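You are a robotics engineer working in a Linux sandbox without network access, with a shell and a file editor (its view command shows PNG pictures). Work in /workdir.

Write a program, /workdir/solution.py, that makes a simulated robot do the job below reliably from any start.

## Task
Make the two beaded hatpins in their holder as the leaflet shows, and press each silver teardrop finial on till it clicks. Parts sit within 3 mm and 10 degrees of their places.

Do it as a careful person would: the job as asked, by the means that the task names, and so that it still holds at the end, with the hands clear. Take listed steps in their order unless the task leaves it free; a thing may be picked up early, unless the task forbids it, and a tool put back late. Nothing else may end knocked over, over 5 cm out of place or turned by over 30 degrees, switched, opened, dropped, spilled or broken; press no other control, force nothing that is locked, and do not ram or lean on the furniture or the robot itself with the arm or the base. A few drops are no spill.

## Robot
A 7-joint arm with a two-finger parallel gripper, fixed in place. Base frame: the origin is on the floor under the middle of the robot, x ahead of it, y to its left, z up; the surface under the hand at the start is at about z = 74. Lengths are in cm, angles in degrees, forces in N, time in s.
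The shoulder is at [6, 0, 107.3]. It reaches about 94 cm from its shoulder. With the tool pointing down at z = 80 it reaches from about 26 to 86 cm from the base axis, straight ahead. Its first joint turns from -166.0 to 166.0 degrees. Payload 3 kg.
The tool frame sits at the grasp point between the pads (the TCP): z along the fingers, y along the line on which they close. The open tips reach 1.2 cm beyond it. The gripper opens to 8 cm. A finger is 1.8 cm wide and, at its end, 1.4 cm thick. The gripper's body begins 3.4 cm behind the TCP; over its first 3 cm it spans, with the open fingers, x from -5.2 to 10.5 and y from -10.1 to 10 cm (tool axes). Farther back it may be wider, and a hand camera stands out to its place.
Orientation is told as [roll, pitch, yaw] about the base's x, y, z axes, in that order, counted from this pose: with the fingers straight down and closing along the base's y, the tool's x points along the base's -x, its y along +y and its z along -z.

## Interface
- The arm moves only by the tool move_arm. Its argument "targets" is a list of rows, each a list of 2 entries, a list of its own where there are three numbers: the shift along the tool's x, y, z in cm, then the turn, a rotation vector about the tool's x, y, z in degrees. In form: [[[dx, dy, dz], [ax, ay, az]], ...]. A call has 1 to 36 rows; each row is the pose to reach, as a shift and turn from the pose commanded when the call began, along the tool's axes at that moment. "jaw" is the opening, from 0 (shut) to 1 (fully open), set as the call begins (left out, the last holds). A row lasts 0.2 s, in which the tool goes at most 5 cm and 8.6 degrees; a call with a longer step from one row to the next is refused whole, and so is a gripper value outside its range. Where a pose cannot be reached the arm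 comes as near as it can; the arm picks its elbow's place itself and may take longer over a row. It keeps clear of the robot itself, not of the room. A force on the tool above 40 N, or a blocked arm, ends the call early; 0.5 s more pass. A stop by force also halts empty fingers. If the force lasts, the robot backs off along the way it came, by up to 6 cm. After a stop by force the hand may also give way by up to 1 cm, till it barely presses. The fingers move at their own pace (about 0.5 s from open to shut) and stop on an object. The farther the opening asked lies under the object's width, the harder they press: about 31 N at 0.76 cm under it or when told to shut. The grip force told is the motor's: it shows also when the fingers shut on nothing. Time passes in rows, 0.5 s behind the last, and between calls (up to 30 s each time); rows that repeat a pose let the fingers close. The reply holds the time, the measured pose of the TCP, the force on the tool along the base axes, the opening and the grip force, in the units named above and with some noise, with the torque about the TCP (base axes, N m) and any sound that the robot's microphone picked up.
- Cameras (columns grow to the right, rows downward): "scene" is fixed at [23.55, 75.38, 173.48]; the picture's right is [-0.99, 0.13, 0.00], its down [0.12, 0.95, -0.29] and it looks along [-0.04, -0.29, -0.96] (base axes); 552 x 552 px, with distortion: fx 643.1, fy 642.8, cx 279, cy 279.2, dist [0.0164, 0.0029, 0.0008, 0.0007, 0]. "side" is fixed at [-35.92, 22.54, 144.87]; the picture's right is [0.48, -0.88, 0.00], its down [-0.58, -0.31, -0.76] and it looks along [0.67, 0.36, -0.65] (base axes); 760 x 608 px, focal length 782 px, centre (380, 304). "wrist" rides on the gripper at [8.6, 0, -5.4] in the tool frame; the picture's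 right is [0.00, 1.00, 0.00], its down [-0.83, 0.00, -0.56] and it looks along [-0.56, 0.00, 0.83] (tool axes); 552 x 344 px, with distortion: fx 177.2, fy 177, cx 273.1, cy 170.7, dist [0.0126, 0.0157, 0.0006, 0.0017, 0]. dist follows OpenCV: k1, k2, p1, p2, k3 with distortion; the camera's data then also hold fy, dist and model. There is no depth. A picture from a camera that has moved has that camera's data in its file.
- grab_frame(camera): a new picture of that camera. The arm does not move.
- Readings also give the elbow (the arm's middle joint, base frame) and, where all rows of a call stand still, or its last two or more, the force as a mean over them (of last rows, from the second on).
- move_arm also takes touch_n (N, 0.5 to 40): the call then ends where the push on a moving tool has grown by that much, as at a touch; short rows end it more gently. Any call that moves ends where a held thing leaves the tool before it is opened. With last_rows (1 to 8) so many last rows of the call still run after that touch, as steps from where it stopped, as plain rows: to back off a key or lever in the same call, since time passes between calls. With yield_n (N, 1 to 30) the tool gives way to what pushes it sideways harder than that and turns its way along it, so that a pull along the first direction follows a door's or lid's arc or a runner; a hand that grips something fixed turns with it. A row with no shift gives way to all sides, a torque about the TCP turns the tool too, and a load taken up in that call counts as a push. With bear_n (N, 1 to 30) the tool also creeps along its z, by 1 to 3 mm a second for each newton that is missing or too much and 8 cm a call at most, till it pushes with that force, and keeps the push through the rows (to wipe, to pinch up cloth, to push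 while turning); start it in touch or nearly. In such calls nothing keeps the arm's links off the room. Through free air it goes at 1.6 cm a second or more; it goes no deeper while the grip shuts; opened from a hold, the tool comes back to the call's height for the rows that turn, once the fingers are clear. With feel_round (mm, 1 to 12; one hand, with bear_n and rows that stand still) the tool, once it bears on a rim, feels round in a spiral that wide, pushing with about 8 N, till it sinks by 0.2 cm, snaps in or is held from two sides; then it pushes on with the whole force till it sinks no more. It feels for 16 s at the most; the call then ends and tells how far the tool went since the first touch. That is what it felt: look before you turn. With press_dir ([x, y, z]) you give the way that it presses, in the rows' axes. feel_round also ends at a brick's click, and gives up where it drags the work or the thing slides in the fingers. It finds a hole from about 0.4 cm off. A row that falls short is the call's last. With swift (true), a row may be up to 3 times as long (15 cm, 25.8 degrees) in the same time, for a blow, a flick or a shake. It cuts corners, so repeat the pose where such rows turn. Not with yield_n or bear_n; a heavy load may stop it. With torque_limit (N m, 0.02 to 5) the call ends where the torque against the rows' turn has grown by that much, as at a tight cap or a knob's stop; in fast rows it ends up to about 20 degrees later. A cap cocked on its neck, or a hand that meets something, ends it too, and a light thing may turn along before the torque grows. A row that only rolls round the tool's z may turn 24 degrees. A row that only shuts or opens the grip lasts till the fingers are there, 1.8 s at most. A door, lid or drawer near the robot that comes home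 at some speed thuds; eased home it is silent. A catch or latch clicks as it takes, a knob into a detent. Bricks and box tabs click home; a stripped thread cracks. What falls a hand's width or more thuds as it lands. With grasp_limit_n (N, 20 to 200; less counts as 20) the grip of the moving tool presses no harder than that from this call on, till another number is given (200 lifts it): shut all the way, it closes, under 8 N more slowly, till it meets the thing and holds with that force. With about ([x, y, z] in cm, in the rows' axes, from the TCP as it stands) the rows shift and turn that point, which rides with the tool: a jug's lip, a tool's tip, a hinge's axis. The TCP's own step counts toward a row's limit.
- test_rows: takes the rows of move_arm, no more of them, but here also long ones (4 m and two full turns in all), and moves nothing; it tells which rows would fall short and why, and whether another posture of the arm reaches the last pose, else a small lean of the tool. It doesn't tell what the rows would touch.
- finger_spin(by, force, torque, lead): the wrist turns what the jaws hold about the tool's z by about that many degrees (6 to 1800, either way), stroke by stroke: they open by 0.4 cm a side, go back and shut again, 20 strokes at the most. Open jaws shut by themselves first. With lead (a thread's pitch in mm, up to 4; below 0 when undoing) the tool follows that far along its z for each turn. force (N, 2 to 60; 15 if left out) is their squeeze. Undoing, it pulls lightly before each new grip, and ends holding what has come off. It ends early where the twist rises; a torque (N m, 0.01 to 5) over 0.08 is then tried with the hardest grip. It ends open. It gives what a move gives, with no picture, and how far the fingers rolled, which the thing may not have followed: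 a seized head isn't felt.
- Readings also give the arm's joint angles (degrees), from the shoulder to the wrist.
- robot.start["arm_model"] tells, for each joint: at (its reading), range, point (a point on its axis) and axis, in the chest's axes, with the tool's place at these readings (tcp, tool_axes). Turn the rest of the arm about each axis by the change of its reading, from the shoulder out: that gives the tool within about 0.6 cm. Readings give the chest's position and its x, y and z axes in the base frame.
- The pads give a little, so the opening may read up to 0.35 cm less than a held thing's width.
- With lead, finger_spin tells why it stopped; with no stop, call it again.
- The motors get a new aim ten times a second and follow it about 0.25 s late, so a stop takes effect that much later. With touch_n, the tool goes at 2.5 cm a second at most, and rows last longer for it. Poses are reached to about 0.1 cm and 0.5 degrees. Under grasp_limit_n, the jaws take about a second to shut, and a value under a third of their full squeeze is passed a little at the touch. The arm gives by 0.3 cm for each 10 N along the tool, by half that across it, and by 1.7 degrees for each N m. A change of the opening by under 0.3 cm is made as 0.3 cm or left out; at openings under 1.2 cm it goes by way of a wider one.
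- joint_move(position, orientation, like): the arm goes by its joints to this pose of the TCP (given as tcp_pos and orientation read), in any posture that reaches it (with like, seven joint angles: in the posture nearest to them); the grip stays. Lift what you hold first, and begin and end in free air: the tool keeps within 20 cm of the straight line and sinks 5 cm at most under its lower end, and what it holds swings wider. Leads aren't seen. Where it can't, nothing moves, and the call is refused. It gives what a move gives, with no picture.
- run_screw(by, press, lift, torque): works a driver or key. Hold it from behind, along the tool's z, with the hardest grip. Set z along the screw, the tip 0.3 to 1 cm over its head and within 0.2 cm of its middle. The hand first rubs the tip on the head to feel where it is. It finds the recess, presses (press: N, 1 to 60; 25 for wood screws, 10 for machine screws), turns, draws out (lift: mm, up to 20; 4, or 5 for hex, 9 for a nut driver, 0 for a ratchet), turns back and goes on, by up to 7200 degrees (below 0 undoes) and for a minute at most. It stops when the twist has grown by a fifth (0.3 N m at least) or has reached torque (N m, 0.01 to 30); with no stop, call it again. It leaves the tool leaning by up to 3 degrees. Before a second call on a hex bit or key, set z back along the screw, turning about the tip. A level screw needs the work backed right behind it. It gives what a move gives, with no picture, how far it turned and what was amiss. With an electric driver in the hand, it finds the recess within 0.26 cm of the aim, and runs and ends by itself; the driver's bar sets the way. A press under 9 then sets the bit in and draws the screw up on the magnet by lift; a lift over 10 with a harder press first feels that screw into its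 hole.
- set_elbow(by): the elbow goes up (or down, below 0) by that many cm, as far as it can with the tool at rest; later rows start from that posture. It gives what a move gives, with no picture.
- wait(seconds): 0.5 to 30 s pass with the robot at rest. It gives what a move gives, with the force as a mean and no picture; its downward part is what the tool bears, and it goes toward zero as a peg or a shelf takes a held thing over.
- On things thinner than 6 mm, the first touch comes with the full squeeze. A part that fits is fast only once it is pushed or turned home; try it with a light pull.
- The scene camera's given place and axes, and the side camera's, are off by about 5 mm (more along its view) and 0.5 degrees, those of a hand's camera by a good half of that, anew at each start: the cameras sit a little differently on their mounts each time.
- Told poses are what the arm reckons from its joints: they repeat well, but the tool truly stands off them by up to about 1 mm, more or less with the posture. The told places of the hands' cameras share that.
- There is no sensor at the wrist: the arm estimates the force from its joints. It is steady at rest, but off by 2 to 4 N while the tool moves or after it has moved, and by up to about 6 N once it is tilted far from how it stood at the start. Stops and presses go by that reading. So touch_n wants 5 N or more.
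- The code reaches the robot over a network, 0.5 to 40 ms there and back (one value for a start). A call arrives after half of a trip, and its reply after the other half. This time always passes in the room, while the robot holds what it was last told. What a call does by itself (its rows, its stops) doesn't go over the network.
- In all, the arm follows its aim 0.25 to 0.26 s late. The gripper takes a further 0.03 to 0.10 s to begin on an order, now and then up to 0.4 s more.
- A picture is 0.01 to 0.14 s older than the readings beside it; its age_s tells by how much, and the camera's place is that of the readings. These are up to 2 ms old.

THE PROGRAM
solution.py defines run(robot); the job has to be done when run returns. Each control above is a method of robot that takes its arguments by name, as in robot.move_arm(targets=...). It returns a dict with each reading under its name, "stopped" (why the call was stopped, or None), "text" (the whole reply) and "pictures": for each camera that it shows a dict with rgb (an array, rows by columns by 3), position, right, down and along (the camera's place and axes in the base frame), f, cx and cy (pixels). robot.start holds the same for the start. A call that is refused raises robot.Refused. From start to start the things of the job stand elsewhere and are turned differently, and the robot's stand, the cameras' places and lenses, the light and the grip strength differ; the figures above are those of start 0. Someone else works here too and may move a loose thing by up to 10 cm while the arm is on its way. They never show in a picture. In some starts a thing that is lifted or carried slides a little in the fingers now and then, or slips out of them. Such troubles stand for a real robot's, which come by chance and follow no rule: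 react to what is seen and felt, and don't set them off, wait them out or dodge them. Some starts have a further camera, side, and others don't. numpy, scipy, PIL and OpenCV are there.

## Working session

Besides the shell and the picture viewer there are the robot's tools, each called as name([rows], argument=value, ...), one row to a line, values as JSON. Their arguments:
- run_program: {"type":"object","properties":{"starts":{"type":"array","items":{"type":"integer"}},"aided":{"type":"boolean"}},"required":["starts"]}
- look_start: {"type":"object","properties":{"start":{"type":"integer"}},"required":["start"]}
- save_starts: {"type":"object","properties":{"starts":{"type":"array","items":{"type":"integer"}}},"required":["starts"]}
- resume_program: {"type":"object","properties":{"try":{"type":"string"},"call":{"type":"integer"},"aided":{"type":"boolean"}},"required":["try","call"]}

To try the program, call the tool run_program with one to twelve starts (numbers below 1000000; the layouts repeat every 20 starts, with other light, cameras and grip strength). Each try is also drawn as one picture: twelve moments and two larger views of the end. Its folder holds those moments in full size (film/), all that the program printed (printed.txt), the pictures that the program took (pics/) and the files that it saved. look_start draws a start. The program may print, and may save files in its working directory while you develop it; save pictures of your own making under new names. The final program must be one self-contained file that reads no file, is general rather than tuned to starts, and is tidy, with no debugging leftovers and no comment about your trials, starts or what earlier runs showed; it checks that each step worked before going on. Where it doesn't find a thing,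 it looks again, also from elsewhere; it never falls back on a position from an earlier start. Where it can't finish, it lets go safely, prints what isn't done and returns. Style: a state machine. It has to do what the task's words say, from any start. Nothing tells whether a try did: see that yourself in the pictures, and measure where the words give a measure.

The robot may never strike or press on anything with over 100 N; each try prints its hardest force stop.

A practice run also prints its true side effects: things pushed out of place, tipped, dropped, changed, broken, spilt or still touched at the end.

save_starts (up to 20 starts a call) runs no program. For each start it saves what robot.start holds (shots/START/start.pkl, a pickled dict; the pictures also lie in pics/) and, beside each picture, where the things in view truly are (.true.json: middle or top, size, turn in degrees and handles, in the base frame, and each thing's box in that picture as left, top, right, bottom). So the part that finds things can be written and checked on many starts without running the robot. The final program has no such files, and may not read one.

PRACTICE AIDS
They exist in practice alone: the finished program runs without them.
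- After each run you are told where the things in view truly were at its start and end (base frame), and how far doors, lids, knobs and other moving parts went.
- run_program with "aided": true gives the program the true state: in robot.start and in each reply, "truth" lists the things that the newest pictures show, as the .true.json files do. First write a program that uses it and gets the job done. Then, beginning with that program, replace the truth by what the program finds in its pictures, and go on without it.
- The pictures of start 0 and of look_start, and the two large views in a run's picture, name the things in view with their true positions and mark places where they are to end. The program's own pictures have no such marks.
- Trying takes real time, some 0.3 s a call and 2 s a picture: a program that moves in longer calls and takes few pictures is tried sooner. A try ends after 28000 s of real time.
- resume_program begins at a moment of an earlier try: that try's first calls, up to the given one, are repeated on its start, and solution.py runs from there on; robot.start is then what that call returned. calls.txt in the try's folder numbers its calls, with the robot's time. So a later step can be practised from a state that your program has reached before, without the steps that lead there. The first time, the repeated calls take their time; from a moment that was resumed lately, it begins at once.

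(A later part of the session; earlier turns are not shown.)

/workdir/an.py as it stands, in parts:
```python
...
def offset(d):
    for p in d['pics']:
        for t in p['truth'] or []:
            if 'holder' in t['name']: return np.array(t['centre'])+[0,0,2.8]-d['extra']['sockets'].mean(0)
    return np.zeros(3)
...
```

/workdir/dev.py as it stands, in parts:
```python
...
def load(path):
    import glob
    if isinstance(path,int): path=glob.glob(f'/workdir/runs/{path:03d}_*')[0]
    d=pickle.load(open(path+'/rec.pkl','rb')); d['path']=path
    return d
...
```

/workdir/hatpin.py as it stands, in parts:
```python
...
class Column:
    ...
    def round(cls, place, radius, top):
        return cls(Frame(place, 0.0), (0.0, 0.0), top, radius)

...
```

```bash
cd /workdir; cat src/f_fit.py src/c_holder.py; cat t13.py t12.py
```

```text
# ---------------------------------------------------------------------------------------------- outlines

COARSE, FINE = 1.2, 0.5                 # blur in pixels
CHANCE_EDGE = 0.15                      # what an outline scores where nothing is


def circles(axes, count):
    """Points of a unit circle round each axis, and its tangents there."""
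    first, second = (side[:, None] for side in cross_axes(axes))
    angles = np.linspace(0, 2 * np.pi, count, endpoint=False)[:, None]
    return np.cos(angles) * first + np.sin(angles) * second, np.cos(angles) * second - np.sin(angles) * first


class Socket:
    """The brass ring of a socket."""
    swing = 0.0

    @staticmethod
    def outline(axes, sight):
        ring, tangents = circles(axes, 32)
        return ring * SOCKET_RADIUS, tangents, np.full(ring.shape[:2], 1 / 32)


class Turned:
    """A convex part that is round about its axis.

    `profile` holds pairs of a height over its middle and a radius, `rests` the angles from upright at which it
    usually lies.
    """
    swing = 130.0                       # degrees of turn that move its outline about as much as a cm of shift
    handles = (0.0,)                    # heights at which it may be gripped
    normals, spokes = (circles(UP[None], count)[0][0, :, :2] for count in (72, 32))

    def __init__(self, profile, mouth=0.0, two_sided=True, rests=(0, 90, 180)):
        profile = np.array(profile, float)
        self.heights, self.radii = (np.vstack([profile * [-1, 1], profile]) if two_sided else profile).T
        self.bottom, self.top, self.radius = self.heights.min(), self.heights.max(), self.radii.max()
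        self.mouth, self.two_sided, self.rests = mouth, two_sided, rests

    def trial_axes(self, thorough):
        """The axes with which a search for a resting part begins."""
        if self.two_sided:
            return directions((0, 25, 48, 70, 90), 22) if thorough else directions((0, 90), 45)
        return directions((0, 70, 90, 110), 15) if thorough else directions((90,), 22.5)

    def surface(self, axes, count=24):
        rings = self.radii[:, None, None] * circles(axes, count)[0][:, None]
        return (rings + self.heights[:, None, None] * axes[:, None, None]).reshape(len(axes), -1, 3)

    def lift(self, axes):
        """How high its middle lies over the surface that it rests on."""
        rise = np.clip(axes[..., 2:], -1, 1)
        return (self.radii * np.sqrt(1 - rise ** 2) - self.heights * rise).max(-1)

    def silhouette(self, axes, sight):
        depth, ray = np.linalg.norm(sight), unit(sight)
        plane = np.array(cross_axes(ray))
        surface = self.surface(axes)
        flat = surface @ plane.T * (depth / (depth + surface @ ray))[..., None]
        cosines = np.maximum(self.spokes @ self.normals.T, 1e-3)
        reach = (flat @ self.normals.T).max(1)[:, None] / cosines
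        tangents = np.cross(ray, self.normals[reach.argmin(-1)] @ plane)
        return reach.min(-1)[..., None] * (self.spokes @ plane), tangents, np.full(reach.shape[:2], 1 / 32)

    def outline(self, axes, sight):
        """Points of the outline and of the bore's mouth as seen along `sight`, with tangents and weights."""
        facing = -axes @ unit(sight)
        end = np.where((facing > 0) & self.two_sided, self.top, self.bottom)
        shown = np.clip((facing * np.sign(end) - 0.3) / 0.35, 0, 1)
        ring, tangents = circles(axes, 16)
        weights = np.outer(shown, np.full(16, (0.5 if self.two_sided else 0.15) / 16))
        mouth = (self.mouth * ring + (end[:, None] * axes)[:, None], tangents, weights)
        return tuple(np.concatenate(pair, 1) for pair in zip(self.silhouette(axes, sight), mouth))


class Pin(Turned):
    """A thin shaft with a collar at its middle.

    Its outline is that of the shaft from `bare` upward and of one `rider` at a `height`: the collar or a part.
    """
    swing = 12.0
    handles = (4.5, 3.0)

    def __init__(self, rider, height=0.0, bare=PIN_FOOT):
        shaft = np.arange(PIN_FOOT, PIN_TIP + 0.01, (PIN_TIP - PIN_FOOT) / 12)
        super().__init__([(-COLLAR_TOP, 0.5), (COLLAR_TOP, 0.5)] + [(along, PIN_RADIUS) for along in shaft],
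                         two_sided=False, rests=(84, 93))
        self.rider, self.height = rider, height
        shaft = np.arange(bare + 0.3, PIN_TIP - 0.3, 0.2)
        self.shaft = shaft[(shaft < height + rider.bottom - 0.4) | (shaft > height + rider.top + 0.4)]

    def trial_axes(self, thorough):
        return directions((78, 84, 89, 93, 99) if thorough else self.rests, 3)

    def silhouette(self, axes, sight):
        points, tangents, weights = self.rider.silhouette(axes, sight + self.height * axes.mean(0))
        return points + self.height * axes[:, None], tangents, weights

    def outline(self, axes, sight):
        middle = self.shaft[:, None] * axes[:, None]
        aside = PIN_RADIUS * unit(np.cross(axes, sight))[:, None]
        count = 2 * len(self.shaft)
        points, tangents, weights = self.silhouette(axes, sight)
        return (np.concatenate([middle + aside, middle - aside, points], 1),
                np.concatenate([np.repeat(axes[:, None], count, 1), tangents], 1),
                np.concatenate([np.full((len(axes), count), 1 / 64), weights / 2], 1))


COLLAR = Turned([(COLLAR_TOP, 0.5)])
FLUTED = Turned([(0.1, 0.7), (0.3, 0.68), (0.45, 0.62)], mouth=0.28)
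FACETED = Turned([(0.3, 1.07), (0.7, 0.9), (1.0, 0.54)], mouth=0.27)
PEARL = Turned([(0.12, 0.8), (0.35, 0.76), (0.55, 0.63), (0.7, 0.38)], mouth=0.27)
BARREL = Turned([(0.15, 0.69), (0.5, 0.64), (0.8, 0.54)], mouth=0.27)
TEARDROP = Turned([(-0.59, 0.48), (-0.3, 0.58), (0.3, 0.58), (0.7, 0.45), (1.22, 0.15), (1.3, 0.05)],
                  mouth=0.3, two_sided=False, rests=(90, 111))
PIN = Pin(COLLAR)


@dataclass
class Fit:
    centre: np.ndarray
    axis: np.ndarray
    score: float = 0.0
    lead: float = np.inf                # over the best fit with quite another axis


def match(shape, view, centres, axes, shifts, blur):
    """How well the outline of a shape agrees with the edges in a view, for each axis and each shift."""
    centre = centres.mean(0)
    points, tangents, weights = shape.outline(axes, centre - view.eye)
    points = points + centres[:, None]
    pixels = view.project(points)
    courses = unit(view.project(points + 0.02 * tangents) - pixels)
    weights = weights * view.sees(points)
    slopes = np.array([view.project(points + 0.1 * way) - pixels for way in np.eye(3)], np.float32) / 0.1
    edges = view.edges(pixels.astype(np.float32) + np.tensordot(shifts.astype(np.float32), slopes, 1), courses, blur)
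    return np.einsum("sak,ak->as", edges - CHANCE_EDGE, weights.astype(np.float32))


def matches(shape, views, centres, axes, shifts, blur, penalty=None):
    """The best fit for each of the axes, best first.  `penalty` rates how unlikely centres and axes are."""
    centres = np.broadcast_to(centres, axes.shape)
    scores = np.mean([match(shape, view, centres, axes, shifts, blur) for view in views], 0)
    if penalty:
        scores -= penalty(centres[:, None] + shifts, axes[:, None])
    fits = [Fit(centre + shifts[row.argmax()], axis, float(row.max())) for centre, axis, row in zip(centres, axes, scores)]
    return sorted(fits, key=lambda fit: -fit.score)


def refine(shape, views, fit, penalty=None, steps=(0.08, 0.06, 0.04, 0.02), ways=np.eye(3)):
    """Improve a fit in ever smaller steps along `ways`, turning its axis as well."""
    for step in steps:
        leans = np.vstack([np.zeros(3), circles(fit.axis[None], 8)[0][0]])
        axes = unit(fit.axis + np.radians(shape.swing * step) * leans)
        shifts = lattice(*[span(2 * step, step)] * len(ways)) @ ways
        fit = matches(shape, views, fit.centre, axes, shifts, FINE, penalty)[0]
    return fit


def directions(inclinations, step):
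    """Axes at the given angles from upright, about `step` degrees apart."""
    return np.array([turn(2, yaw) @ turn(1, lean)[:, 2] for lean in inclinations for yaw in
                     np.linspace(0, 360, max(1, round(360 * np.sin(np.radians(lean)) / step)), endpoint=False)])


def fit_standing_pin(shape, views, place, leeway):
    def penalty(centres, axes):
        return np.maximum(np.linalg.norm(centres - place, axis=-1) - leeway, 0) \
            + 0.05 * np.maximum(angle_between(axes, UP) - 2.5, 0)

    fit = matches(shape, views, place, directions((0, 0.8, 1.6, 2.4), 0.8), level_shifts(leeway, 0.07), FINE)[0]
    return refine(shape, views, fit, penalty, (0.04, 0.03, 0.02), ways=np.eye(3)[:2])


def tint(shape, views, fit, cloth):
    """A part's colour counted from the cloth's, and how much brighter it is than its surroundings."""
    inner, rises = [], []
    for view in views:
        points = shape.silhouette(fit.axis[None], fit.centre - view.eye)[0][0]
        seen = view.sees(fit.centre + 0.65 * points)
        if seen.sum() > 10:
            inner.append(np.median(view.colour(fit.centre + 0.65 * points[seen]), 0))
            rises.append(inner[-1][1] - np.median(view.colour(fit.centre + points + 0.5 * unit(points))[:, 1]))
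    return (np.mean(inner, 0) - cloth, np.mean(rises)) if inner else (np.zeros(3), 0.0)


def fit_resting(shape, views, place, space, leeway=0.8, thorough=True):
    """The pose of a part that lies near a place on the table or on a board."""
    levels = np.unique(space.support(place + level_shifts(leeway + 0.4, 0.4)))

    def penalty(centres, axes):
        over = centres[..., 2] - shape.lift(axes)
        off = np.abs(over[..., None] - levels).min(-1)
        lean = angle_between(axes, UP)
        odd = np.abs(lean[..., None] - shape.rests).min(-1)
        propped = (over > levels.min()) & (over < levels.max())
        rare = 0.02 * (np.abs(lean - shape.rests[0]) > 12)
        return 0.25 * np.where(propped, np.minimum(off, 0.12), off) + 0.004 * np.minimum(odd, 10) + rare

    def apart(first, second):
        angle = angle_between(first.axis, second.axis)
        return min(angle, 180 - angle) if shape.two_sided else angle

    axes, fits = shape.trial_axes(thorough), []
    for level in levels:
        centres = np.append(place[:2], level) + np.outer(shape.lift(axes), UP)
        fits += matches(shape, views, centres, axes, level_shifts(leeway, 0.1 if thorough else 0.15), COARSE, penalty)
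    starts = []
    for fit in sorted(fits, key=lambda fit: -fit.score):
        if len(starts) < (5 if thorough else 2) and all(apart(fit, start) > 30 for start in starts):
            starts.append(fit)
    steps = (0.08, 0.06, 0.04, 0.02) if thorough else (0.06,)
    fit, *rivals = sorted((refine(shape, views, start, penalty, steps) for start in starts), key=lambda fit: -fit.score)
    fit.lead = min((fit.score - rival.score for rival in rivals if apart(fit, rival) > 35), default=np.inf)
    sunk = levels - (fit.centre[2] - shape.lift(fit.axis))
    if np.abs(sunk).min() < 0.12:
        fit.centre = fit.centre + sunk[np.abs(sunk).argmin()] * UP
    if shape.two_sided and fit.axis[2] < 0:
        fit.axis = -fit.axis
    return fit


def fit_held(shape, views, held, up):
    """The pose in the tool's axes of a part that was gripped at `held` and may have slid along `up` since."""
    def penalty(centres, axes):
        return 0.04 * np.linalg.norm(centres - held.centre, axis=-1) + 0.25 / shape.swing * angle_between(axes, held.axis)

    views = [view.from_tool() for view in views]
    axes = np.array([turn(1, shape.swing * lean) @ held.axis for lean in span(0.2, 0.05)])
    fit = matches(shape, views, held.centre, axes, np.outer(span(1.05, 0.07), up), FINE, penalty)[0]
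    return refine(shape, views, fit, penalty, (0.04, 0.02), ways=np.array([up, [0, 1, 0]]))


def level_shifts(half, step):
    return lattice(span(half, step), span(half, step), [0.0])


def fit_socket(views, place, leeway):
    fit = matches(Socket, views, place, UP[None], level_shifts(leeway, 0.08), COARSE)[0]
    return refine(Socket, views, fit, steps=(0.05, 0.02, 0.008), ways=np.eye(3)[:2])


def calibrate(views, sockets):
    """The camera's mount and the places of the sockets that agree best with the views; and the misfit in cm."""
    mount = np.zeros(6)
    for leeway in (1.0, 0.3):
        seen = [(view, k, fit_socket([view], sockets[k], leeway)) for view in views for k in (0, 1)]
        least = 0.6 * np.median([fit.score for _, _, fit in seen])
        seen = [(view, k, view.project(fit.centre)) for view, k, fit in seen if fit.score > least]

        def misfits(values):
            places = values[6:].reshape(2, 3)
            for view in views:
                view.correct(values[:6])
            rows = [(view.project(places[k]) - pixel) / view.focal * np.linalg.norm(places[k] - view.eye)
                    for view, k, pixel in seen]
            return np.concatenate(rows + [0.06 * values[:3], 3 * values[3:6], [places[0, 2] - places[1, 2]]])

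        result = least_squares(misfits, np.append(mount, sockets), loss="soft_l1", f_scale=0.04)
        mount, sockets = result.x[:6], result.x[6:].reshape(2, 3)
        misfit = np.sqrt(np.mean(misfits(result.x)[:2 * len(seen)] ** 2))
    return mount, sockets, misfit

def disc_kernel(inner, outer, cell):
    offsets = span(outer + cell, cell)
    radius = np.hypot(*np.meshgrid(offsets, offsets))
    kernel = np.clip((outer - radius) / cell + 0.5, 0, 1) - (np.clip((inner - radius) / cell + 0.5, 0, 1) if inner else 0)
    return (kernel / kernel.sum()).astype(np.float32)


def local_peaks(score, size, least, most):
    """Rows and columns of the highest local maxima."""
    peaks = np.argwhere((score == ndimage.maximum_filter(score, size)) & (score > least))
    return peaks[np.argsort(-score[tuple(peaks.T)])][:most]


def find_sockets(view):
    """Pairs of brass rings on dark wood, best first: (score, the two places)."""
    cell, height = 0.2, NOMINAL_TABLE + HOLDER_BLOCK[2]
    xs, ys = np.arange(-40, 95, cell), np.arange(-95, 95, cell)
    points = np.stack(np.broadcast_arrays(xs[None, :], ys[:, None], height), -1)
    colour = view.colour(points)
    seen = cv2.erode(view.sees(points).astype(np.uint8), np.ones((17, 17), np.uint8))
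    ring, around = (cv2.filter2D(colour, -1, disc_kernel(*radii, cell)) for radii in ((0.3, 0.7), (1.0, 1.6)))
    rise = ring - around
    wooden = around[..., 0] - around[..., 2]
    score = np.minimum(rise[..., 1], 2 * (rise[..., 1] - rise[..., 2])) * seen * (wooden > 0.03)
    peaks = local_peaks(score, 9, 0.08, 40)
    pairs = []
    for i, first in enumerate(peaks):
        for second in peaks[:i]:
            places = points[tuple(first)], points[tuple(second)]
            if abs(np.linalg.norm(places[0] - places[1]) - 2 * SOCKET_OFFSET) > 0.55:
                continue
            top = Frame(np.mean(places, 0), bearing(places[0] - places[1]))
            wood = view.colour(top.at(*lattice([-5.2, -2, -1, 0, 1, 2, 5.2], [-1.4, 0, 1.4]).T))
            odd = np.abs(wood - np.median(wood, 0)).mean()
            if np.median(wood[:, 0] - wood[:, 1]) > 0.05:
                pairs.append((min(score[tuple(first)], score[tuple(second)]) - odd, np.array(places)))
    return sorted((pair for pair in pairs if pair[0] > 0.03), key=lambda pair: -pair[0])

# evidence of the verification pictures: true part, and the next part (absent)
from an import *
def rebuild(d,upto=None):
    class R: start=d['start']; Refused=Exception
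    j=Job(R); j.scout.set_holder(d['extra']['sockets']); j.arm.mount=d['extra']['mount']; E=d['extra']['ev']
    i=[i for i,e in enumerate(E) if e['state']=='survey'][0]
    j.scout.chart_table([dev.view(d,p,space=j.space) for p in d['pics'] if p['tag']==i]); j.space.floor=j.space.table
    j.planner=Planner(j.arm,j.scout.holder); j.stacks=[Stack(s,k) for s,k in zip(('left','right'),j.scout.sockets)]
    for i,e in enumerate(E[:upto] if upto else []):
        if e['state']=='verify' and 'trouble' not in e:
            s=j.stacks[e['stack'][0]=='r']; s.kinds.append(KINDS[e['kind']]); j.space.things[s.name]=s.column(s.kinds[-1]); s.pin=Fit(**e['pins'][e['stack'][0]=='r'])
    if upto:
        for n,r,c in E[upto]['parts']:
            if np.linalg.norm(c-E[upto]['part']['fit']['centre'])>.01: j.scout.note(Part({KINDS[n]:r},Fit(c,UP)))
        j.part=Part({KINDS[E[upto]['kind']]:1.},Fit(**E[upto]['part']['fit'])); j.scout.note(j.part)
    return j
if __name__=='__main__':
  T={};N={}
  for path in sum((sorted(glob.glob('runs/'+a)) for a in sys.argv[1:]),[]):
    d=dev.load(path); j=rebuild(d)
    for i,e in enumerate(d['extra']['ev']):
        side=e['stack'] and e['stack'][0]=='r'; V=[dev.view(d,p,space=j.space) for p in d['pics'] if p['tag']==i] if e['state'] in('verify','aim') else []
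        if e['state']=='aim' and e['kind']=='hatpin' and V: N.setdefault('hatpin',[]).append(0)
        if e['state']!='verify' or 'trouble' in e: continue
        s=j.stacks[side]; k=KINDS[e['kind']]; s.pin=Fit(**e['pins'][side]); n=len(s.kinds); j.space.things[s.name]=s.column(k)
        if k is HATPIN and not side: N.setdefault('hatpin',[]).append(j.stacks[1].evidence(V,k,0,e['cloth']))
        T.setdefault((side,k.name),[]).append(s.evidence(V,k,n,e['cloth'])); s.kinds.append(k)
        if n<5: nk=LEAFLET[n+1][side]; N.setdefault((side,nk.name),[]).append(s.evidence(V,nk,n+1,e['cloth']))
  for k in T:
    n=N.get(k,N['hatpin']); print(k,len(T[k]),'true',np.percentile(T[k],[0,20,50]),'null',np.percentile(n,[50,80,100]))
# offline feasibility of grasps in all layouts, from the truth
import sys,time,pickle; sys.path.insert(0,'/workdir')
from hatpin import *; from truth import truth
KN={'fluted bead':GOLD,'faceted bead':RED,'glass pearl':WHITE,'barrel bead':TEAL,'teardrop finial':FINIAL,'spare green bead':SPARE}
import dev,glob
from t4 import alltruth,survey_pics
def world(i):
    d=dev.load(glob.glob(f'runs/0[01][09]_start{i}')[0])
    class R: start=d['start']; Refused=Exception
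    j=Job(R); j.scout.set_holder(d['extra']['sockets']); ps=survey_pics(d)
    j.scout.chart_table([dev.view(d,p,space=j.space) for p in ps]); j.space.floor=j.space.table
    j.planner=Planner(j.arm,j.scout.holder); j.stacks=[Stack(s,k) for s,k in zip(('left','right'),j.scout.sockets)]
    return j,alltruth(ps)
def desc(g,h): 
    if g is None: return 'NONE'
    return f"y{wrapped(bearing(-g.pose.axes[:,0])-h.yaw-90):.0f} t{tilt_of(g.pose.axes[2]):.0f} p{tilt_of(g.held.axis):.0f} g{g.held.centre[0]:.2f},{g.held.centre[2]:.2f}"
import pickle,os
FITS=pickle.load(open('v/fits.pkl','rb')) if os.path.exists('v/fits.pkl') else {}
def why(j,p,squarely=False):
    from collections import Counter
    P=j.planner; K=j.arm.kinematics; R={}
    for g,c in P.grasp_options(p.kind,p.fit,squarely):
        key=(round(wrapped(bearing(-g.pose.axes[:,0])-P.holder.yaw-90)),round(tilt_of(g.pose.axes[2])))
        if key[0]%30>=10 and angle_between(p.fit.axis,UP)<14: continue
        fp=g.pose.world(finger_points(round(g.opening,1))); bp=g.pose.world(HAND_BODY)
        worst=lambda q:min(((round(float(t.gap(q).min()),1),n if isinstance(n,str) else 'part') for n,t in j.space.things.items() if n is not p))
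        st=K.stretch(g.pose.position,g.pose.axes)
        if P.finger_risk(g,p)==np.inf: r=(0,)+worst(fp+.5*UP)
        elif j.arm.risk(bp,BODY_GAP,[p])==np.inf: r=(1,)+worst(bp)
        elif st>FULL_STRETCH: r=(2,-round(st,1),'far')
        else: r=(3,0,'ik')
        R[key]=max(R.get(key,r),r)
    print('   ',p.kind.name,np.round(P.holder.local(p.fit.centre),1),'axis',round(wrapped(bearing(p.fit.axis)-P.holder.yaw-90)),Counter((r[0],r[2]) for r in R.values()))
    for lv in (3,2,1): print('      ',lv,[(k,r[1:]) for k,r in sorted(R.items(),key=lambda x:x[1],reverse=True) if r[0]==lv][:6])
if __name__=='__main__':
  for i in map(int,sys.argv[1:]):
    j,T=world(i); h=j.scout.holder; t0=time.time(); out=[]
    for t in T:
        if t['name'] in KN:
            k=KN[t['name']]; a=turn(2,t['yaw'])@turn(1,t['tilt'])[:,2]; c=np.array(t['centre'])-a*(k.shape.top+k.shape.bottom)/2
            c[2]=j.space.table+.8*(c[2]-k.shape.lift(a)>74.4)+k.shape.lift(a); f=Fit(c,a)
            for q in FITS.get(str(i),[]):
                if np.linalg.norm(q.centre-c)<1.2: f=q
            j.scout.note(Part({k:1.},f))
    P=[Part({HATPIN:1.},Fit(j.scout.pin_board.at(s*2.8,3.45,5.48),UP),s) for s in (-1,1)]
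    for p in P: j.scout.note(p)
    for p,s in zip(P,j.stacks):
        out.append('pin '+desc(j.planner.grasp(p,s),h)); j.scout.forget(p); s.kinds=[HATPIN]; j.space.things[s.name]=s.column(GOLD)
    for p in sorted(j.scout.parts,key=lambda p:p.kind is FINIAL):
        if p.kind is SPARE: continue
        s=j.stacks[0]; s.kinds=[HATPIN,GOLD,RED,WHITE]+[BLACK]*(p.kind is FINIAL)
        g=j.planner.grasp(p,s); tag=''
        if g is None: g=j.planner.grasp(p); tag='*'
        if g is None: why(j,p)
        if tag: out.append(f"{tag}{p.kind.name.split()[1][:4]}@{np.round(h.local(p.fit.centre)[:2]).astype(int)} "+desc(g,h))
        if p.kind is not FINIAL: j.scout.forget(p)
    print(i,round(time.time()-t0),' | '.join(out),flush=True)
```

```bash
cd /workdir; python3 an.py 012_start1 | tail -50; echo; python3 an.py 012_start6 | tail -55
```

```text
62 pick_up glass  n357 p1 open 1.48 held [ 0.02 -0.    0.72] 
63 aim glass  n364 p2 meas [0.   0.02 0.  ] a-1.8,1.8 sc 0.38 true [0.05 0.02 0.  ] tl 0 pin 0.10 [ 0.04 -0.03] 
64 put_in glass  n369 p0 86.55:-1 86.56:-1 
65 verify glass  n373 p2  
66 clear silver n379 p0  
67 choose_part silver n379 p3  the silver finial is not where it seemed to be
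68 recover silver n391 p0  
69 survey silver n391 p6  
70 clear silver n404 p0  
71 choose_part silver n404 p3 sc 0.46 ld 0.07 lean 90/94 err [ 0.03  0.1  -0.02] y-140 t5 p-0 g[0.55 0.85] MOVE 
72 pick_up silver n414 p1 open 1.94 held [ 0.55 -0.    0.88] 
73 put_down silver n426 p0 78.39:0 75.33:1! 75.33:0 77.39:-1 
74 clear silver n433 p0  
75 choose_part silver n433 p3 sc 0.39 ld 0.09 lean 110/94 err [-0.05 -0.03 -0.06] y-133 t-20 p90 g[-0.28  1.03]  
76 pick_up silver n439 p1 open 2.24 held [ 0.55 -0.    0.88] the silver finial has gone from its place
77 recover silver n442 p0  
78 survey silver n443 p6  
79 clear silver n456 p0  
80 choose_part silver n456 p3  the silver finial is not where it seemed to be
81 recover silver n466 p0  
82 survey silver n466 p6  
83 clear silver n479 p0  
84 choose_part silver n479 p3  the silver finial is not where it seemed to be
85 recover silver n487 p0  
86 survey silver n487 p6  
87 clear silver n501 p0  
88 choose_part silver n501 p3 sc 0.42 ld 0.10 lean 110/94 err [-0.04 -0.04 -0.06] y-133 t-20 p90 g[-0.28  1.03]  
89 pick_up silver n507 p1 open 2.2 held [ 0.55 -0.    0.88] the silver finial has gone from its place
90 recover silver n510 p0  
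91 survey silver n511 p6  
92 clear silver n525 p0  
93 choose_part silver n525 p3 sc 0.43 ld 0.11 lean 91/94 err [-0.04 -0.06 -0.02] y41 t10 p-81 g[0.28 0.92]  
94 pick_up silver n532 p1 open 1.1 held [0.25 0.   0.94] 
95 aim silver n538 p2 meas [ 0.02  0.02 -0.13] a0.5,1.8 sc 0.11 true [-0.03  0.04 -0.01] tl 3 pin 0.22 [ 0.08 -0.02] 
96 put_in silver n545 p0 87.57:1! 87.56:-0 
97 verify silver n552 p2  
98 press silver n561 p0 91.14:-1 89.75:0! 89.7:9 89.69:11 89.68:15 89.64:16 89.54:17snap 90.63:-0 
99 clear silver n576 p0  
100 choose_part silver n576 p0  no silver finial is to be seen
101 recover silver n576 p0  
102 survey silver n576 p6  
103 clear silver n592 p0  
104 choose_part silver n592 p3 sc 0.46 ld 0.16 lean 90/90 err [ 0.11  0.06 -0.02] y-172 t10 p-80 g[0.28 0.92]  
105 pick_up silver n598 p1 open 1.06 held [0.28 0.   0.98] 
106 aim silver n607 p2 meas [ 0.02  0.04 -0.13] a2.6,0.0 sc 0.13 true [-0.01  0.03 -0.01] tl 0 pin 0.09 [ 0.07 -0.12] 
107 put_in silver n614 p0 87.57:2! 87.57:1 
108 verify silver n621 p2  
109 press silver n630 p0 91.17:0 89.73:0! 89.73:5 89.72:9 89.69:11 89.58:12snap 91.55:-1 
110 final_check  n644 p4  
111 finish  n656 p0  

118 aim black  n700 p2 meas [ 0.    0.06 -0.05] a7.5,-1.8 sc 0.43 true [-0.12  0.05 -0.02] tl 6 pin 0.17 [-0.12  0.19] 
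119 put_in black  n705 p0 88.57:0! 88.58:1! 
120 aim black  n712 p2 meas [ 0.01  0.04 -0.07] a9.1,-0.0 sc 0.42 true [-0.14  0.05 -0.01] tl 6 pin 0.17 [ 0.14 -0.1 ] 
121 put_in black  n716 p0 86.45:2 86.45:2 
122 verify black  n720 p2  
123 clear glass  n726 p0  
124 choose_part glass  n726 p3 sc 0.76 ld 0.28 lean 0/0 err [ 0.08 -0.03  0.  ] y60 t5 p5 g[0.   0.68]  
125 pick_up glass  n733 p1 open 1.49 held [-0.04  0.    0.82] 
126 aim glass  n739 p2 meas [-0.01  0.02  0.07] a0.0,0.0 sc 0.49 true [0.   0.03 0.04] tl 0 pin 0.11 [-0.1   0.27] 
127 put_in glass  n744 p0 86.46:2 86.46:2 
128 verify glass  n748 p2  
129 clear silver n754 p0  
130 choose_part silver n754 p3 sc 0.48 ld 0.13 lean 90/90 err [ 0.01  0.06 -0.02] y-55 t10 p-80 g[0.28 0.92]  
131 pick_up silver n762 p1 open 1.1 held [ 0.27 -0.    1.05] 
132 aim silver n768 p2 meas [ 0.01  0.02 -0.05] a2.6,0.0 sc 0.13 true [ 0.18  0.09 -0.14] tl 1 pin 0.12 [0.01 0.23] 
133 put_in silver n774 p0 87.56:3! 87.57:2 
134 verify silver n781 p2  
135 press silver n790 p0 91.05:2 92.44:1 89.75:2! 89.74:7 89.73:10 89.71:12 89.69:16 89.59:16snap 90.35:2 
136 clear silver n805 p0  
137 choose_part silver n805 p3  the silver finial is not where it seemed to be
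138 recover silver n813 p0  
139 survey silver n813 p6  
140 clear silver n827 p0  
141 choose_part silver n827 p3 sc 0.47 ld 0.15 lean 93/90 err [ 0.05 -0.02 -0.02] y35 t10 p-83 g[0.28 0.91]  
142 pick_up silver n835 p1 open 2.21 held [ 0.27 -0.    1.05] the fingers met something beside the silver finial
143 recover silver n841 p0  
144 survey silver n843 p6  
145 clear silver n856 p0  
146 choose_part silver n856 p3  the silver finial is not where it seemed to be
147 recover silver n864 p0  
148 survey silver n864 p6  
149 clear silver n880 p0  
150 choose_part silver n880 p3 sc 0.46 ld 0.14 lean 93/90 err [ 0.03  0.02 -0.02] y38 t10 p-83 g[0.28 0.91]  
151 pick_up silver n889 p1 open 2.23 held [ 0.27 -0.    1.05] the fingers met something beside the silver finial
152 recover silver n895 p0  
153 survey silver n897 p6  
154 clear silver n910 p0  
155 choose_part silver n910 p3  the silver finial is not where it seemed to be
156 recover silver n918 p0  
157 survey silver n918 p6  
158 clear silver n934 p0  
159 choose_part silver n934 p5  the silver finial is not where it seemed to be
160 recover silver n950 p0  
161 survey silver n950 p6  
162 clear silver n965 p0  
163 choose_part silver n965 p3  the silver finial is not where it seemed to be
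164 recover silver n971 p0  
165 survey silver n971 p6  
166 clear silver n985 p0  
167 choose_part silver n985 p5  the silver finial is not where it seemed to be
168 recover silver n1001 p0  
169 survey silver n1001 p6  
170 clear silver n1017 p0  
171 choose_part silver n1017 p3  the silver finial is not where it seemed to be
172 give_up silver n1026 p0  
```

```bash
cd /workdir; python3 - <<'E'
from an import *
d=dev.load(glob.glob('runs/012_start6')[0]); E=d['extra']['ev']
for i in (142,151):
    e=E[i]
    g=e['grasp']; print(i,'goal',g['pose']['position'],g['opening'],e['part']['fit'], offset(d))
    for l in d['log']:
        if e['n0']<l['n']<=e['n1']: print(l['n'],l['name'] if 'name' in l else l.keys(),{k:v for k,v in l['kw'].items() if k not in('targets','like')},{k:l['r'][k] for k in ('tcp_pos','ft_force','stopped','opening') if k in l['r']})
print([ (t['name'],t['centre'],t['yaw'],t['tilt']) for t in [p for p in d['pics'] if p['tag']==141][-1]['truth'] if 'fin' in t['name'] or 'board' in t['name']])
E
ls runs/012_start6 | head; grep -n "" runs/012_start6/calls.txt | sed -n 836,843p | cut -c1-400
```

```text
142 goal [33.86 44.34 75.22] 2.26 {'centre': array([33.49, 44.09, 74.37]), 'axis': array([ 0.81,  0.58, -0.05]), 'score': 0.46568411588668823, 'lead': 0.1495775580406189} [ 0.08 -0.02  0.22]
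836 move_arm {'jaw': np.float64(0.2825)} {'tcp_pos': [33.05, 44.79, 80.43], 'ft_force': [0.7, 0.4, 0.9], 'stopped': None, 'opening': 2.21}
837 joint_move {'position': [33.840030515165395, 44.3432594759939, 78.21749722149022], 'orientation': [0.0, 10.000000000000002, 35.47474636176175]} {'tcp_pos': [33.86, 44.41, 78.23], 'ft_force': [0.7, 1.1, 0.8], 'stopped': None, 'opening': 2.21}
839 move_arm {'touch_n': 9.0} {'tcp_pos': [33.8, 44.29, 76.42], 'ft_force': [0.5, 0.0, 1.4], 'stopped': None, 'opening': 2.21}
840 move_arm {'touch_n': 6.0} {'tcp_pos': [33.91, 44.36, 75.37], 'ft_force': [0.2, 0.9, 1.5], 'stopped': "stopped in row 9: the force on the tool changed by as much as was asked; the commanded pose now lies on the row's line, as far along as the tool got", 'opening': 2.21}
841 move_arm {'touch_n': 6.0} {'tcp_pos': [33.91, 44.36, 75.37], 'ft_force': [0.0, 0.5, 1.7], 'stopped': "stopped in row 3: the force on the tool changed by as much as was asked; the commanded pose now lies on the row's line, as far along as the tool got", 'opening': 2.21}
151 goal [33.84 44.37 75.22] 2.26 {'centre': array([33.48, 44.12, 74.37]), 'axis': array([ 0.79,  0.61, -0.05]), 'score': 0.4575977325439453, 'lead': 0.14098197221755981} [ 0.08 -0.02  0.22]
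890 move_arm {'jaw': np.float64(0.2825)} {'tcp_pos': [33.15, 44.77, 80.44], 'ft_force': [0.9, 0.4, 0.9], 'stopped': None, 'opening': 2.22}
891 joint_move {'position': [33.819935982753464, 44.38721237580093, 78.2174972214902], 'orientation': [0.0, 10.000000000000002, 37.75234321786333]} {'tcp_pos': [33.84, 44.42, 78.24], 'ft_force': [0.6, 0.2, 1.3], 'stopped': None, 'opening': 2.22}
893 move_arm {'touch_n': 9.0} {'tcp_pos': [33.78, 44.36, 76.38], 'ft_force': [-0.3, 0.6, 1.3], 'stopped': None, 'opening': 2.22}
894 move_arm {'touch_n': 6.0} {'tcp_pos': [33.93, 44.38, 75.37], 'ft_force': [-1.0, 0.1, 4.2], 'stopped': None, 'opening': 2.23}
895 move_arm {'touch_n': 6.0} {'tcp_pos': [33.92, 44.38, 75.37], 'ft_force': [0.9, 1.0, 7.3], 'stopped': None, 'opening': 2.23}
[('teardrop finial', [33.8, 44.3, 74.6], 35.0, 90), ('teardrop finial', [25.9, 58.5, 87.4], -82.0, 0), ('pin board', [45.7, 60.0, 75.8], -1.0, 0), ('bead board', [9.5, 57.0, 74.6], 0.0, 0)]
calls.txt
film
film.png
hatpin_used.py
pics
printed.txt
rec.pkl
solution.py
836:836 1284.4 s move_arm
837:837 1287.0 s joint_move
838:838 1287.0 s grab_frame
839:839 1288.7 s move_arm
840:840 1291.1 s move_arm
841:841 1292.3 s move_arm
842:842 1293.4 s move_arm
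843:843 1295.0 s move_arm
```

```bash
cd /workdir; python3 - <<'E'
from an import *
for p in sorted(glob.glob('runs/01[12]_*')):
    d=dev.load(p); E=d['extra']['ev']
    # height where pin insertion stopped
    print(p,offset(d),d['extra']['mount'][:3],np.degrees(d['extra']['mount'][3:]), d['extra']['sockets'][:,2], d['start']['chest position'])
E
python3 an.py 012_start12 | awk '$2!="clear" && $2!="recover"' | cut -c1-200 | sed -n '1,200p' | grep -v "^[0-9]* verify" | tail -95
```

```text
runs/011_start0 [0.15 0.05 0.12] [-0.24 -0.05  0.31] [-0.07  0.12 -0.11] [79.49 79.48] [-0.0, -0.0, 107.29]
runs/011_start13 [0.01 0.01 0.14] [-0.18 -0.22  0.69] [-0.23  0.28 -0.13] [79.46 79.46] [0.01, 0.01, 107.3]
runs/012_start1 [ 0.04 -0.    0.04] [ 0.09 -0.01 -0.02] [ 0.11 -0.33  0.13] [79.56 79.56] [-0.01, -0.01, 107.28]
runs/012_start12 [ 0.   -0.02  0.21] [-0.06 -0.16  0.19] [-0.13  0.49 -0.29] [79.39 79.39] [0.02, 0.03, 107.31]
runs/012_start2 [-0.01  0.01  0.06] [ 0.26  0.29 -0.23] [ 0.12  0.   -0.11] [79.54 79.54] [-0.02, -0.01, 107.3]
runs/012_start3 [ 0.09 -0.04 -0.22] [-0.43  0.03 -0.25] [-0.07 -0.05  0.01] [79.82 79.82] [-0.01, -0.0, 107.3]
runs/012_start5 [-0.01 -0.12 -0.22] [-0.01  0.07  0.02] [-0.16  0.24 -0.36] [79.82 79.81] [0.0, -0.01, 107.31]
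runs/012_start6 [ 0.08 -0.02  0.22] [-0.06  0.06  0.36] [-0.13 -0.18  0.13] [79.38 79.38] [0.02, -0.02, 107.29]
runs/012_start7 [ 0.09 -0.06 -0.  ] [ 0.06  0.04 -0.38] [0.24 0.06 0.03] [79.6 79.6] [0.01, 0.01, 107.29]
runs/012_start8 [0.06 0.03 0.22] [-0.1  -0.07 -0.22] [0.02 0.   0.02] [79.38 79.37] [-0.0, 0.0, 107.31]
38 aim red fa n238 p2 meas [-0.01  0.04 -0.07] a3.9,-0.0 sc 0.46 true [ 0.08 -0.02  0.  ] tl 0 pin 0.40 [ 0.05 -0.07] 
39 put_in red fa n243 p0 85.8:0 85.8:0 
42 choose_part gold f n259 p3 sc 0.63 ld 0.28 lean 0/0 err [-0.04  0.    0.05] y160 t0 p0 g[0.   0.85]  
43 pick_up gold f n267 p1 open 1.38 held [ 0.03 -0.    1.  ] 
44 aim gold f n278 p2 meas [ 0.    0.04 -0.04] a5.2,-2.6 sc 0.58 true [ 0.1  -0.01 -0.03] tl 0 pin 0.41 [ 0.01 -0.07] 
45 put_in gold f n283 p0 85.77:-0 85.77:-0 
48 choose_part glass  n297 p3 sc 0.83 ld 0.27 lean 0/0 err [0.02 0.02 0.  ] y90 t0 p0 g[0.  0.6]  
49 pick_up glass  n307 p1 open 1.5 held [ 0.08 -0.    0.75] 
50 aim glass  n316 p2 meas [ 0.    0.02 -0.11] a5.2,0.0 sc 0.55 true [ 0.07 -0.01 -0.  ] tl 0 pin 0.26 [-0.01  0.3 ] 
51 put_in glass  n321 p0 85.79:-0 85.79:0 
54 choose_part purple n334 p3 sc 0.55 ld 0.25 lean 0/0 err [0.02 0.06 0.  ] y70 t5 p5 g[0.   0.38]  
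55 pick_up purple n341 p1 open 3.27 held [ 0.08 -0.    0.75] the fingers met something beside the purple faceted bead
57 survey purple n350 p6  
59 choose_part purple n363 p3 sc 0.54 ld 0.25 lean 0/0 err [0.03 0.02 0.  ] y70 t5 p5 g[0.   0.38]  
60 pick_up purple n370 p1 open 3.27 held [ 0.08 -0.    0.75] the fingers met something beside the purple faceted bead
62 survey purple n380 p6  
64 choose_part purple n394 p3 sc 0.50 ld 0.21 lean 0/0 err [0.02 0.05 0.  ] y70 t5 p5 g[0.   0.38]  
65 pick_up purple n400 p1 open 3.27 held [ 0.08 -0.    0.75] the fingers met something beside the purple faceted bead
67 survey purple n409 p6  
69 choose_part purple n422 p3 sc 0.55 ld 0.23 lean 0/0 err [0.02 0.06 0.  ] y70 t5 p5 g[0.   0.38]  
70 pick_up purple n428 p1 open 1.95 held [0.   0.   0.52] 
71 aim purple n435 p2 meas [ 0.    0.02 -0.02] a0.0,0.0 sc 0.42 true [ 0.05 -0.04  0.05] tl 0 pin 0.30 [0.01 0.06] 
72 put_in purple n440 p0 85.83:-0 85.84:-0 
75 choose_part black  n453 p3 sc 0.45 ld 0.34 lean 0/0 err [-0.05  0.02  0.  ] y80 t5 p5 g[0.   0.58]  
76 pick_up black  n459 p1 open 1.32 held [-0.03  0.    0.72] 
77 aim black  n468 p2 meas [ 0.01  0.02 -0.07] a3.7,3.7 sc 0.48 true [-0.    0.   -0.03] tl 0 pin 0.27 [-0.14  0.09] 
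78 put_in black  n473 p0 86.27:-1 86.27:-1 
81 choose_part glass  n486 p3 sc 0.84 ld 0.28 lean 0/0 err [ 0.03 -0.01  0.  ] y80 t5 p5 g[0.   0.68]  
82 pick_up glass  n493 p1 open 1.47 held [0.07 0.   0.82] 
83 aim glass  n499 p2 meas [ 0.01  0.04 -0.07] a0.0,0.0 sc 0.52 true [ 0.06  0.03 -0.03] tl 0 pin 0.20 [0.03 0.1 ] 
84 put_in glass  n504 p0 86.52:1 86.52:1 
87 choose_part silver n515 p3 sc 0.44 ld 0.09 lean 91/90 err [ 0.05  0.01 -0.02] y81 t10 p-81 g[0.28 0.92]  
88 pick_up silver n521 p1 open 1.08 held [ 0.26 -0.    1.05] 
89 aim silver n527 p2 meas [ 0.01  0.   -0.04] a3.3,1.8 sc 0.19 true [ 0.25 -0.04 -0.19] tl 1 pin 0.10 [0.02 0.19] 
90 put_in silver n535 p0 87.66:1! 87.66:2! 
91 aim silver n541 p2 meas [ 0.01  0.   -0.04] a3.3,1.8 sc 0.20 true [ 0.26 -0.03 -0.2 ] tl 1 pin 0.09 [-0.15  0.13] 
92 put_in silver n545 p0 87.65:0! 87.66:1! 
93 aim silver n552 p2 meas [ 0.01  0.04 -0.04] a0.0,-2.6 sc 0.19 true [ 0.25 -0.06 -0.22] tl 0 pin 0.10 [-0.06  0.08] 
94 put_in silver n556 p0 87.67:1! 87.65:1! the silver finial does not go into its place
96 put_down silver n561 p0 78.43:-1 75.37:2 75.37:2 77.2:-3 
98 choose_part silver n570 p3 sc 0.46 ld 0.12 lean 93/90 err [-0.02 -0.03 -0.02] y80 t10 p-83 g[0.28 0.9 ]  
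99 pick_up silver n576 p1 open 1.11 held [0.27 0.   1.05] 
100 aim silver n582 p2 meas [ 0.    0.02 -0.02] a0.0,2.6 sc 0.18 true [ 0.21  0.02 -0.21] tl 4 pin 0.10 [-0.11  0.07] 
101 put_in silver n591 p0 87.64:-1! 87.62:-2! 
102 aim silver n596 p2 meas [ 0.01  0.   -0.04] a5.2,0.0 sc 0.18 true [ 0.25 -0.02 -0.18] tl 3 pin 0.08 [-0.02  0.02] 
103 put_in silver n600 p0 87.62:0! 87.62:-0! 
104 aim silver n605 p2 meas [ 0.01  0.   -0.04] a5.2,0.0 sc 0.18 true [ 0.27 -0.02 -0.19] tl 3 pin 0.10 [-0.04  0.06] 
105 put_in silver n609 p0 87.6:0! 87.56:-1 
107 press silver n627 p0 91.02:-1 89.76:-0! 89.77:8 89.73:9 89.62:11snap 90.43:-2 
109 choose_part silver n641 p3 sc 0.50 ld 0.13 lean 87/90 err [0.07 0.09 0.01] y-167 t10 p-77 g[0.28 0.91]  
110 pick_up silver n648 p1 open 1.11 held [0.24 0.   1.04] 
111 aim silver n659 p2 meas [-0.01  0.02  0.07] a0.0,2.6 sc 0.19 true [ 0.35  0.04 -0.12] tl 4 pin 0.03 [-0.03  0.17] 
112 put_in silver n666 p0 87.79:-0! 87.78:-0! 
113 aim silver n671 p2 meas [-0.01  0.04  0.03] a0.0,0.0 sc 0.20 true [ 0.33 -0.04 -0.12] tl 3 pin 0.03 [ 0.07 -0.03] 
114 put_in silver n675 p0 87.77:-1! 87.76:-1! 
115 aim silver n683 p2 meas [-0.01  0.04  0.03] a0.0,0.0 sc 0.20 true [ 0.38 -0.02 -0.15] tl 3 pin 0.04 [-0.11  0.26] 
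116 put_in silver n687 p0 87.77:0! 87.78:0! the silver finial does not go into its place
118 put_down silver n692 p0 78.34:-1 75.38:1 75.38:2 77.2:-1 
120 choose_part silver n699 p3 sc 0.48 ld 0.13 lean 91/90 err [-0.05  0.02 -0.02] y81 t10 p-81 g[0.28 0.92]  
121 pick_up silver n705 p1 open 1.08 held [ 0.29 -0.    1.07] 
122 aim silver n711 p2 meas [0. 0. 0.] a3.3,1.8 sc 0.19 true [ 0.28 -0.03 -0.13] tl 1 pin 0.02 [0.13 0.18] 
123 put_in silver n718 p0 88.18:2! 88.18:2! 
124 aim silver n726 p2 meas [ 0.    0.04 -0.02] a2.6,0.0 sc 0.19 true [ 0.25  0.01 -0.15] tl 1 pin 0.02 [-0.15  0.16] 
125 put_in silver n730 p0 87.71:1! 87.7:1! 
126 aim silver n738 p2 meas [ 0.    0.02 -0.02] a2.6,-0.0 sc 0.19 true [ 0.26 -0.01 -0.17] tl 1 pin 0.02 [-0.07  0.06] 
127 put_in silver n742 p0 87.71:0! 87.71:0! the silver finial does not go into its place
129 put_down silver n749 p0 78.32:1 75.39:2 75.37:2 77.31:-2 
131 choose_part silver n756 p3 sc 0.44 ld 0.12 lean 90/90 err [ 0.02  0.01 -0.02] y79 t10 p-80 g[0.28 0.92]  
132 pick_up silver n762 p1 open 1.08 held [0.24 0.   1.06] 
133 aim silver n768 p2 meas [ 0.    0.02 -0.02] a2.6,0.0 sc 0.20 true [ 0.25 -0.   -0.19] tl 0 pin 0.02 [-0.05  0.07] 
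134 put_in silver n775 p0 87.67:1! 87.66:1! 
135 aim silver n783 p2 meas [ 0.    0.02 -0.02] a2.6,0.0 sc 0.20 true [ 0.3  -0.06 -0.18] tl 0 pin 0.02 [-0.01  0.07] 
136 put_in silver n787 p0 87.66:0! 87.65:-0! 
137 aim silver n795 p2 meas [ 0.    0.02 -0.02] a2.6,0.0 sc 0.19 true [ 0.28  0.02 -0.17] tl 1 pin 0.02 [ 0.04 -0.02] 
138 put_in silver n799 p0 88.16:-2! 88.16:-2! the silver finial does not go into its place
140 put_down silver n804 p0 78.36:-1 75.37:-0! 75.37:-1 77.35:-1 
142 choose_part silver n811 p3 sc 0.46 ld 0.14 lean 90/90 err [ 0.02 -0.04 -0.02] y79 t10 p-80 g[0.28 0.92]  
143 pick_up silver n817 p1 open 1.08 held [0.24 0.   1.04] 
144 aim silver n825 p2 meas [-0.    0.    0.02] a1.8,1.8 sc 0.19 true [ 0.31 -0.01 -0.15] tl 0 pin 0.02 [-0.07 -0.  ] 
145 put_in silver n832 p0 88.19:-2! 87.68:0! 
146 aim silver n838 p2 meas [-0.    0.    0.02] a1.8,1.9 sc 0.19 true [ 0.28  0.01 -0.18] tl 0 pin 0.03 [-0.04  0.04] 
147 put_in silver n842 p0 87.66:1! 87.67:0! 
148 aim silver n847 p2 meas [-0.    0.02  0.02] a1.8,1.8 sc 0.19 true [ 0.3  -0.02 -0.16] tl 0 pin 0.03 [-0.1   0.13] 
149 put_in silver n851 p0 87.68:-0! 87.68:-1! the silver finial does not go into its place
151 put_down silver n859 p0 78.43:-1 75.38:3 75.37:3 77.28:-1 the silver finial had to be put down again
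153 survey silver n866 p6  
155 choose_part silver n879 p5  the fingers cannot get at the silver finial
157 survey silver n889 p6  
159 choose_part silver n905 p3 sc 0.44 ld 0.12 lean 90/90 err [-0.01 -0.   -0.02] y82 t10 p-80 g[0.28 0.92]  
160 pick_up silver n911 p1 open 1.08 held [ 0.25 -0.    1.05] 
161 aim silver n917 p2 meas [ 0.01  0.02 -0.06] a2.6,0.0 sc 0.19 true [ 0.27 -0.02 -0.14] tl 0 pin 0.02 [-0.02  0.04] 
162 put_in silver n924 p0 87.62:-0! 87.62:-1 
164 press silver n940 p0 91.06:0 92.54:-1 89.77:0! 89.73:7 89.73:10 89.69:13 89.72:14 89.59:16snap 91.26:-2 
165 final_check  n958 p4  
166 finish  n971 p0  
```

```bash
cd /workdir; python3 an.py 012_start7 choose_part,put_down | cut -c1-200; cat runs/012_start7/printed.txt; ls shots/7; python3 - <<'E'
import json,glob
for i in range(20):
    f=glob.glob(f'/workdir/shots/{i}/pics/*scene.true.json') or glob.glob(f'/workdir/shots/{i}/*scene.true.json')
    T=json.load(open(f[0]))
    T=T if isinstance(T,list) else T.get('things',T)
    import numpy as np
    print(i,[(t['name'][:8],round(float(np.hypot(t['centre'][0]-6,t['centre'][1])))) for t in T if 'centre' in t and (np.hypot(t['centre'][0]-6,t['centre'][1])>72 or 'holder' in t['name'])])
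E
```

```text
5 choose_part hatpin n43 p3 sc 0.22 ld inf lean 2/2 err [-0.02 -0.    0.05] y60 t-10 p-10 g[0.75 4.74]  
12 choose_part hatpin n83 p3 sc 0.30 ld inf lean 1/2 err [-0.02  0.01  0.05] y60 t-20 p-19 g[1.48 4.55]  
18 choose_part gold f n117 p3 sc 0.57 ld 0.27 lean 0/0 err [0.06 0.   0.05] y90 t-15 p-15 g[0.55 0.93]  
24 choose_part teal b n151 p3 sc 0.48 ld 0.35 lean 0/0 err [-0.02  0.01  0.  ] y90 t-15 p-15 g[0.   0.72]  
30 choose_part red fa n186 p3  the fingers cannot get at the red faceted bead
34 choose_part red fa n205 p3  the fingers cannot get at the red faceted bead
38 choose_part red fa n224 p3  the fingers cannot get at the red faceted bead
42 choose_part red fa n245 p3  the fingers cannot get at the red faceted bead
46 choose_part red fa n265 p3  the fingers cannot get at the red faceted bead
50 choose_part red fa n287 p3  the fingers cannot get at the red faceted bead
54 choose_part red fa n305 p3  the fingers cannot get at the red faceted bead
58 choose_part red fa n324 p3  the fingers cannot get at the red faceted bead
62 choose_part red fa n345 p3  the fingers cannot get at the red faceted bead
Trouble: the fingers cannot get at the red faceted bead.
Trouble: the fingers cannot get at the red faceted bead.
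Trouble: the fingers cannot get at the red faceted bead.
Trouble: the fingers cannot get at the red faceted bead.
Trouble: the fingers cannot get at the red faceted bead.
Trouble: the fingers cannot get at the red faceted bead.
Trouble: the fingers cannot get at the red faceted bead.
Trouble: the fingers cannot get at the red faceted bead.
Trouble: the fingers cannot get at the red faceted bead.
Not done: red faceted bead of the left hatpin, gold fluted bead of the right hatpin, glass pearl of the left hatpin, purple faceted bead of the right hatpin, black barrel bead of the left hatpin, glass pearl of the right hatpin, silver finial of the left hatpin, silver finial of the right hatpin
cpu 197 pics 127
pics
start.pkl
0 [('barrel b', 72), ('hatpin h', 61)]
1 [('hatpin', 75)]
2 [('hatpin', 77), ('barrel b', 74), ('hatpin', 80), ('fluted b', 73), ('hatpin h', 65), ('pin boar', 75)]
3 [('glass pe', 79), ('barrel b', 73), ('hatpin', 74), ('teardrop', 80), ('teardrop', 77), ('hatpin h', 70)]
4 [('hatpin', 75)]
5 []
6 [('hatpin', 73), ('hatpin', 76), ('fluted b', 73), ('teardrop', 73)]
7 [('hatpin', 79), ('fluted b', 78), ('faceted ', 79), ('barrel b', 80), ('hatpin', 81), ('barrel b', 79), ('fluted b', 73), ('faceted ', 79), ('teardrop', 88), ('teardrop', 85), ('hatpin h', 72)]
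8 [('hatpin', 79), ('faceted ', 81), ('barrel b', 73), ('hatpin', 81), ('barrel b', 72), ('teardrop', 75)]
9 [('barrel b', 81)]
10 [('barrel b', 80), ('fluted b', 73), ('teardrop', 78), ('hatpin h', 66)]
11 [('hatpin', 79), ('hatpin', 82), ('glass pe', 79), ('teardrop', 80), ('hatpin h', 72), ('pin boar', 77)]
12 [('faceted ', 75), ('hatpin', 74), ('teardrop', 74), ('hatpin h', 66)]
13 [('teardrop', 83), ('hatpin h', 61)]
14 []
15 [('glass pe', 72), ('hatpin', 72), ('fluted b', 76)]
16 [('hatpin', 75), ('glass pe', 77), ('hatpin', 79), ('teardrop', 83)]
17 [('hatpin', 73), ('faceted ', 76)]
18 [('glass pe', 73), ('hatpin', 72), ('fluted b', 75), ('teardrop', 78), ('teardrop', 75)]
19 []
```

look_start(start=7)

```text
clock: 0.0
tcp_pos: [21.86, 38.27, 108.36]
orientation: [0.0, -0.1, 0.1]
ft_force: [0.0, 0.0, 0.0]
ft_torque: [0.0, 0.0, 0.0]
opening: 8.0
grip_force: 0.1
joint angles: [66.5, -23.8, 0.9, 141.5, 0.4, 62.3, 67.1]
elbow: [3.79, -4.71, 139.49]
chest position: [0.01, 0.01, 107.29]
chest axes: [[1.0, 0.0004, 0.0], [-0.0004, 1.0, 0.0], [0.0, 0.0, 1.0]]
pictures: runs/013_start7/pics/000_scene.png, runs/013_start7/pics/000_wrist.png, runs/013_start7/pics/000_side.png
```

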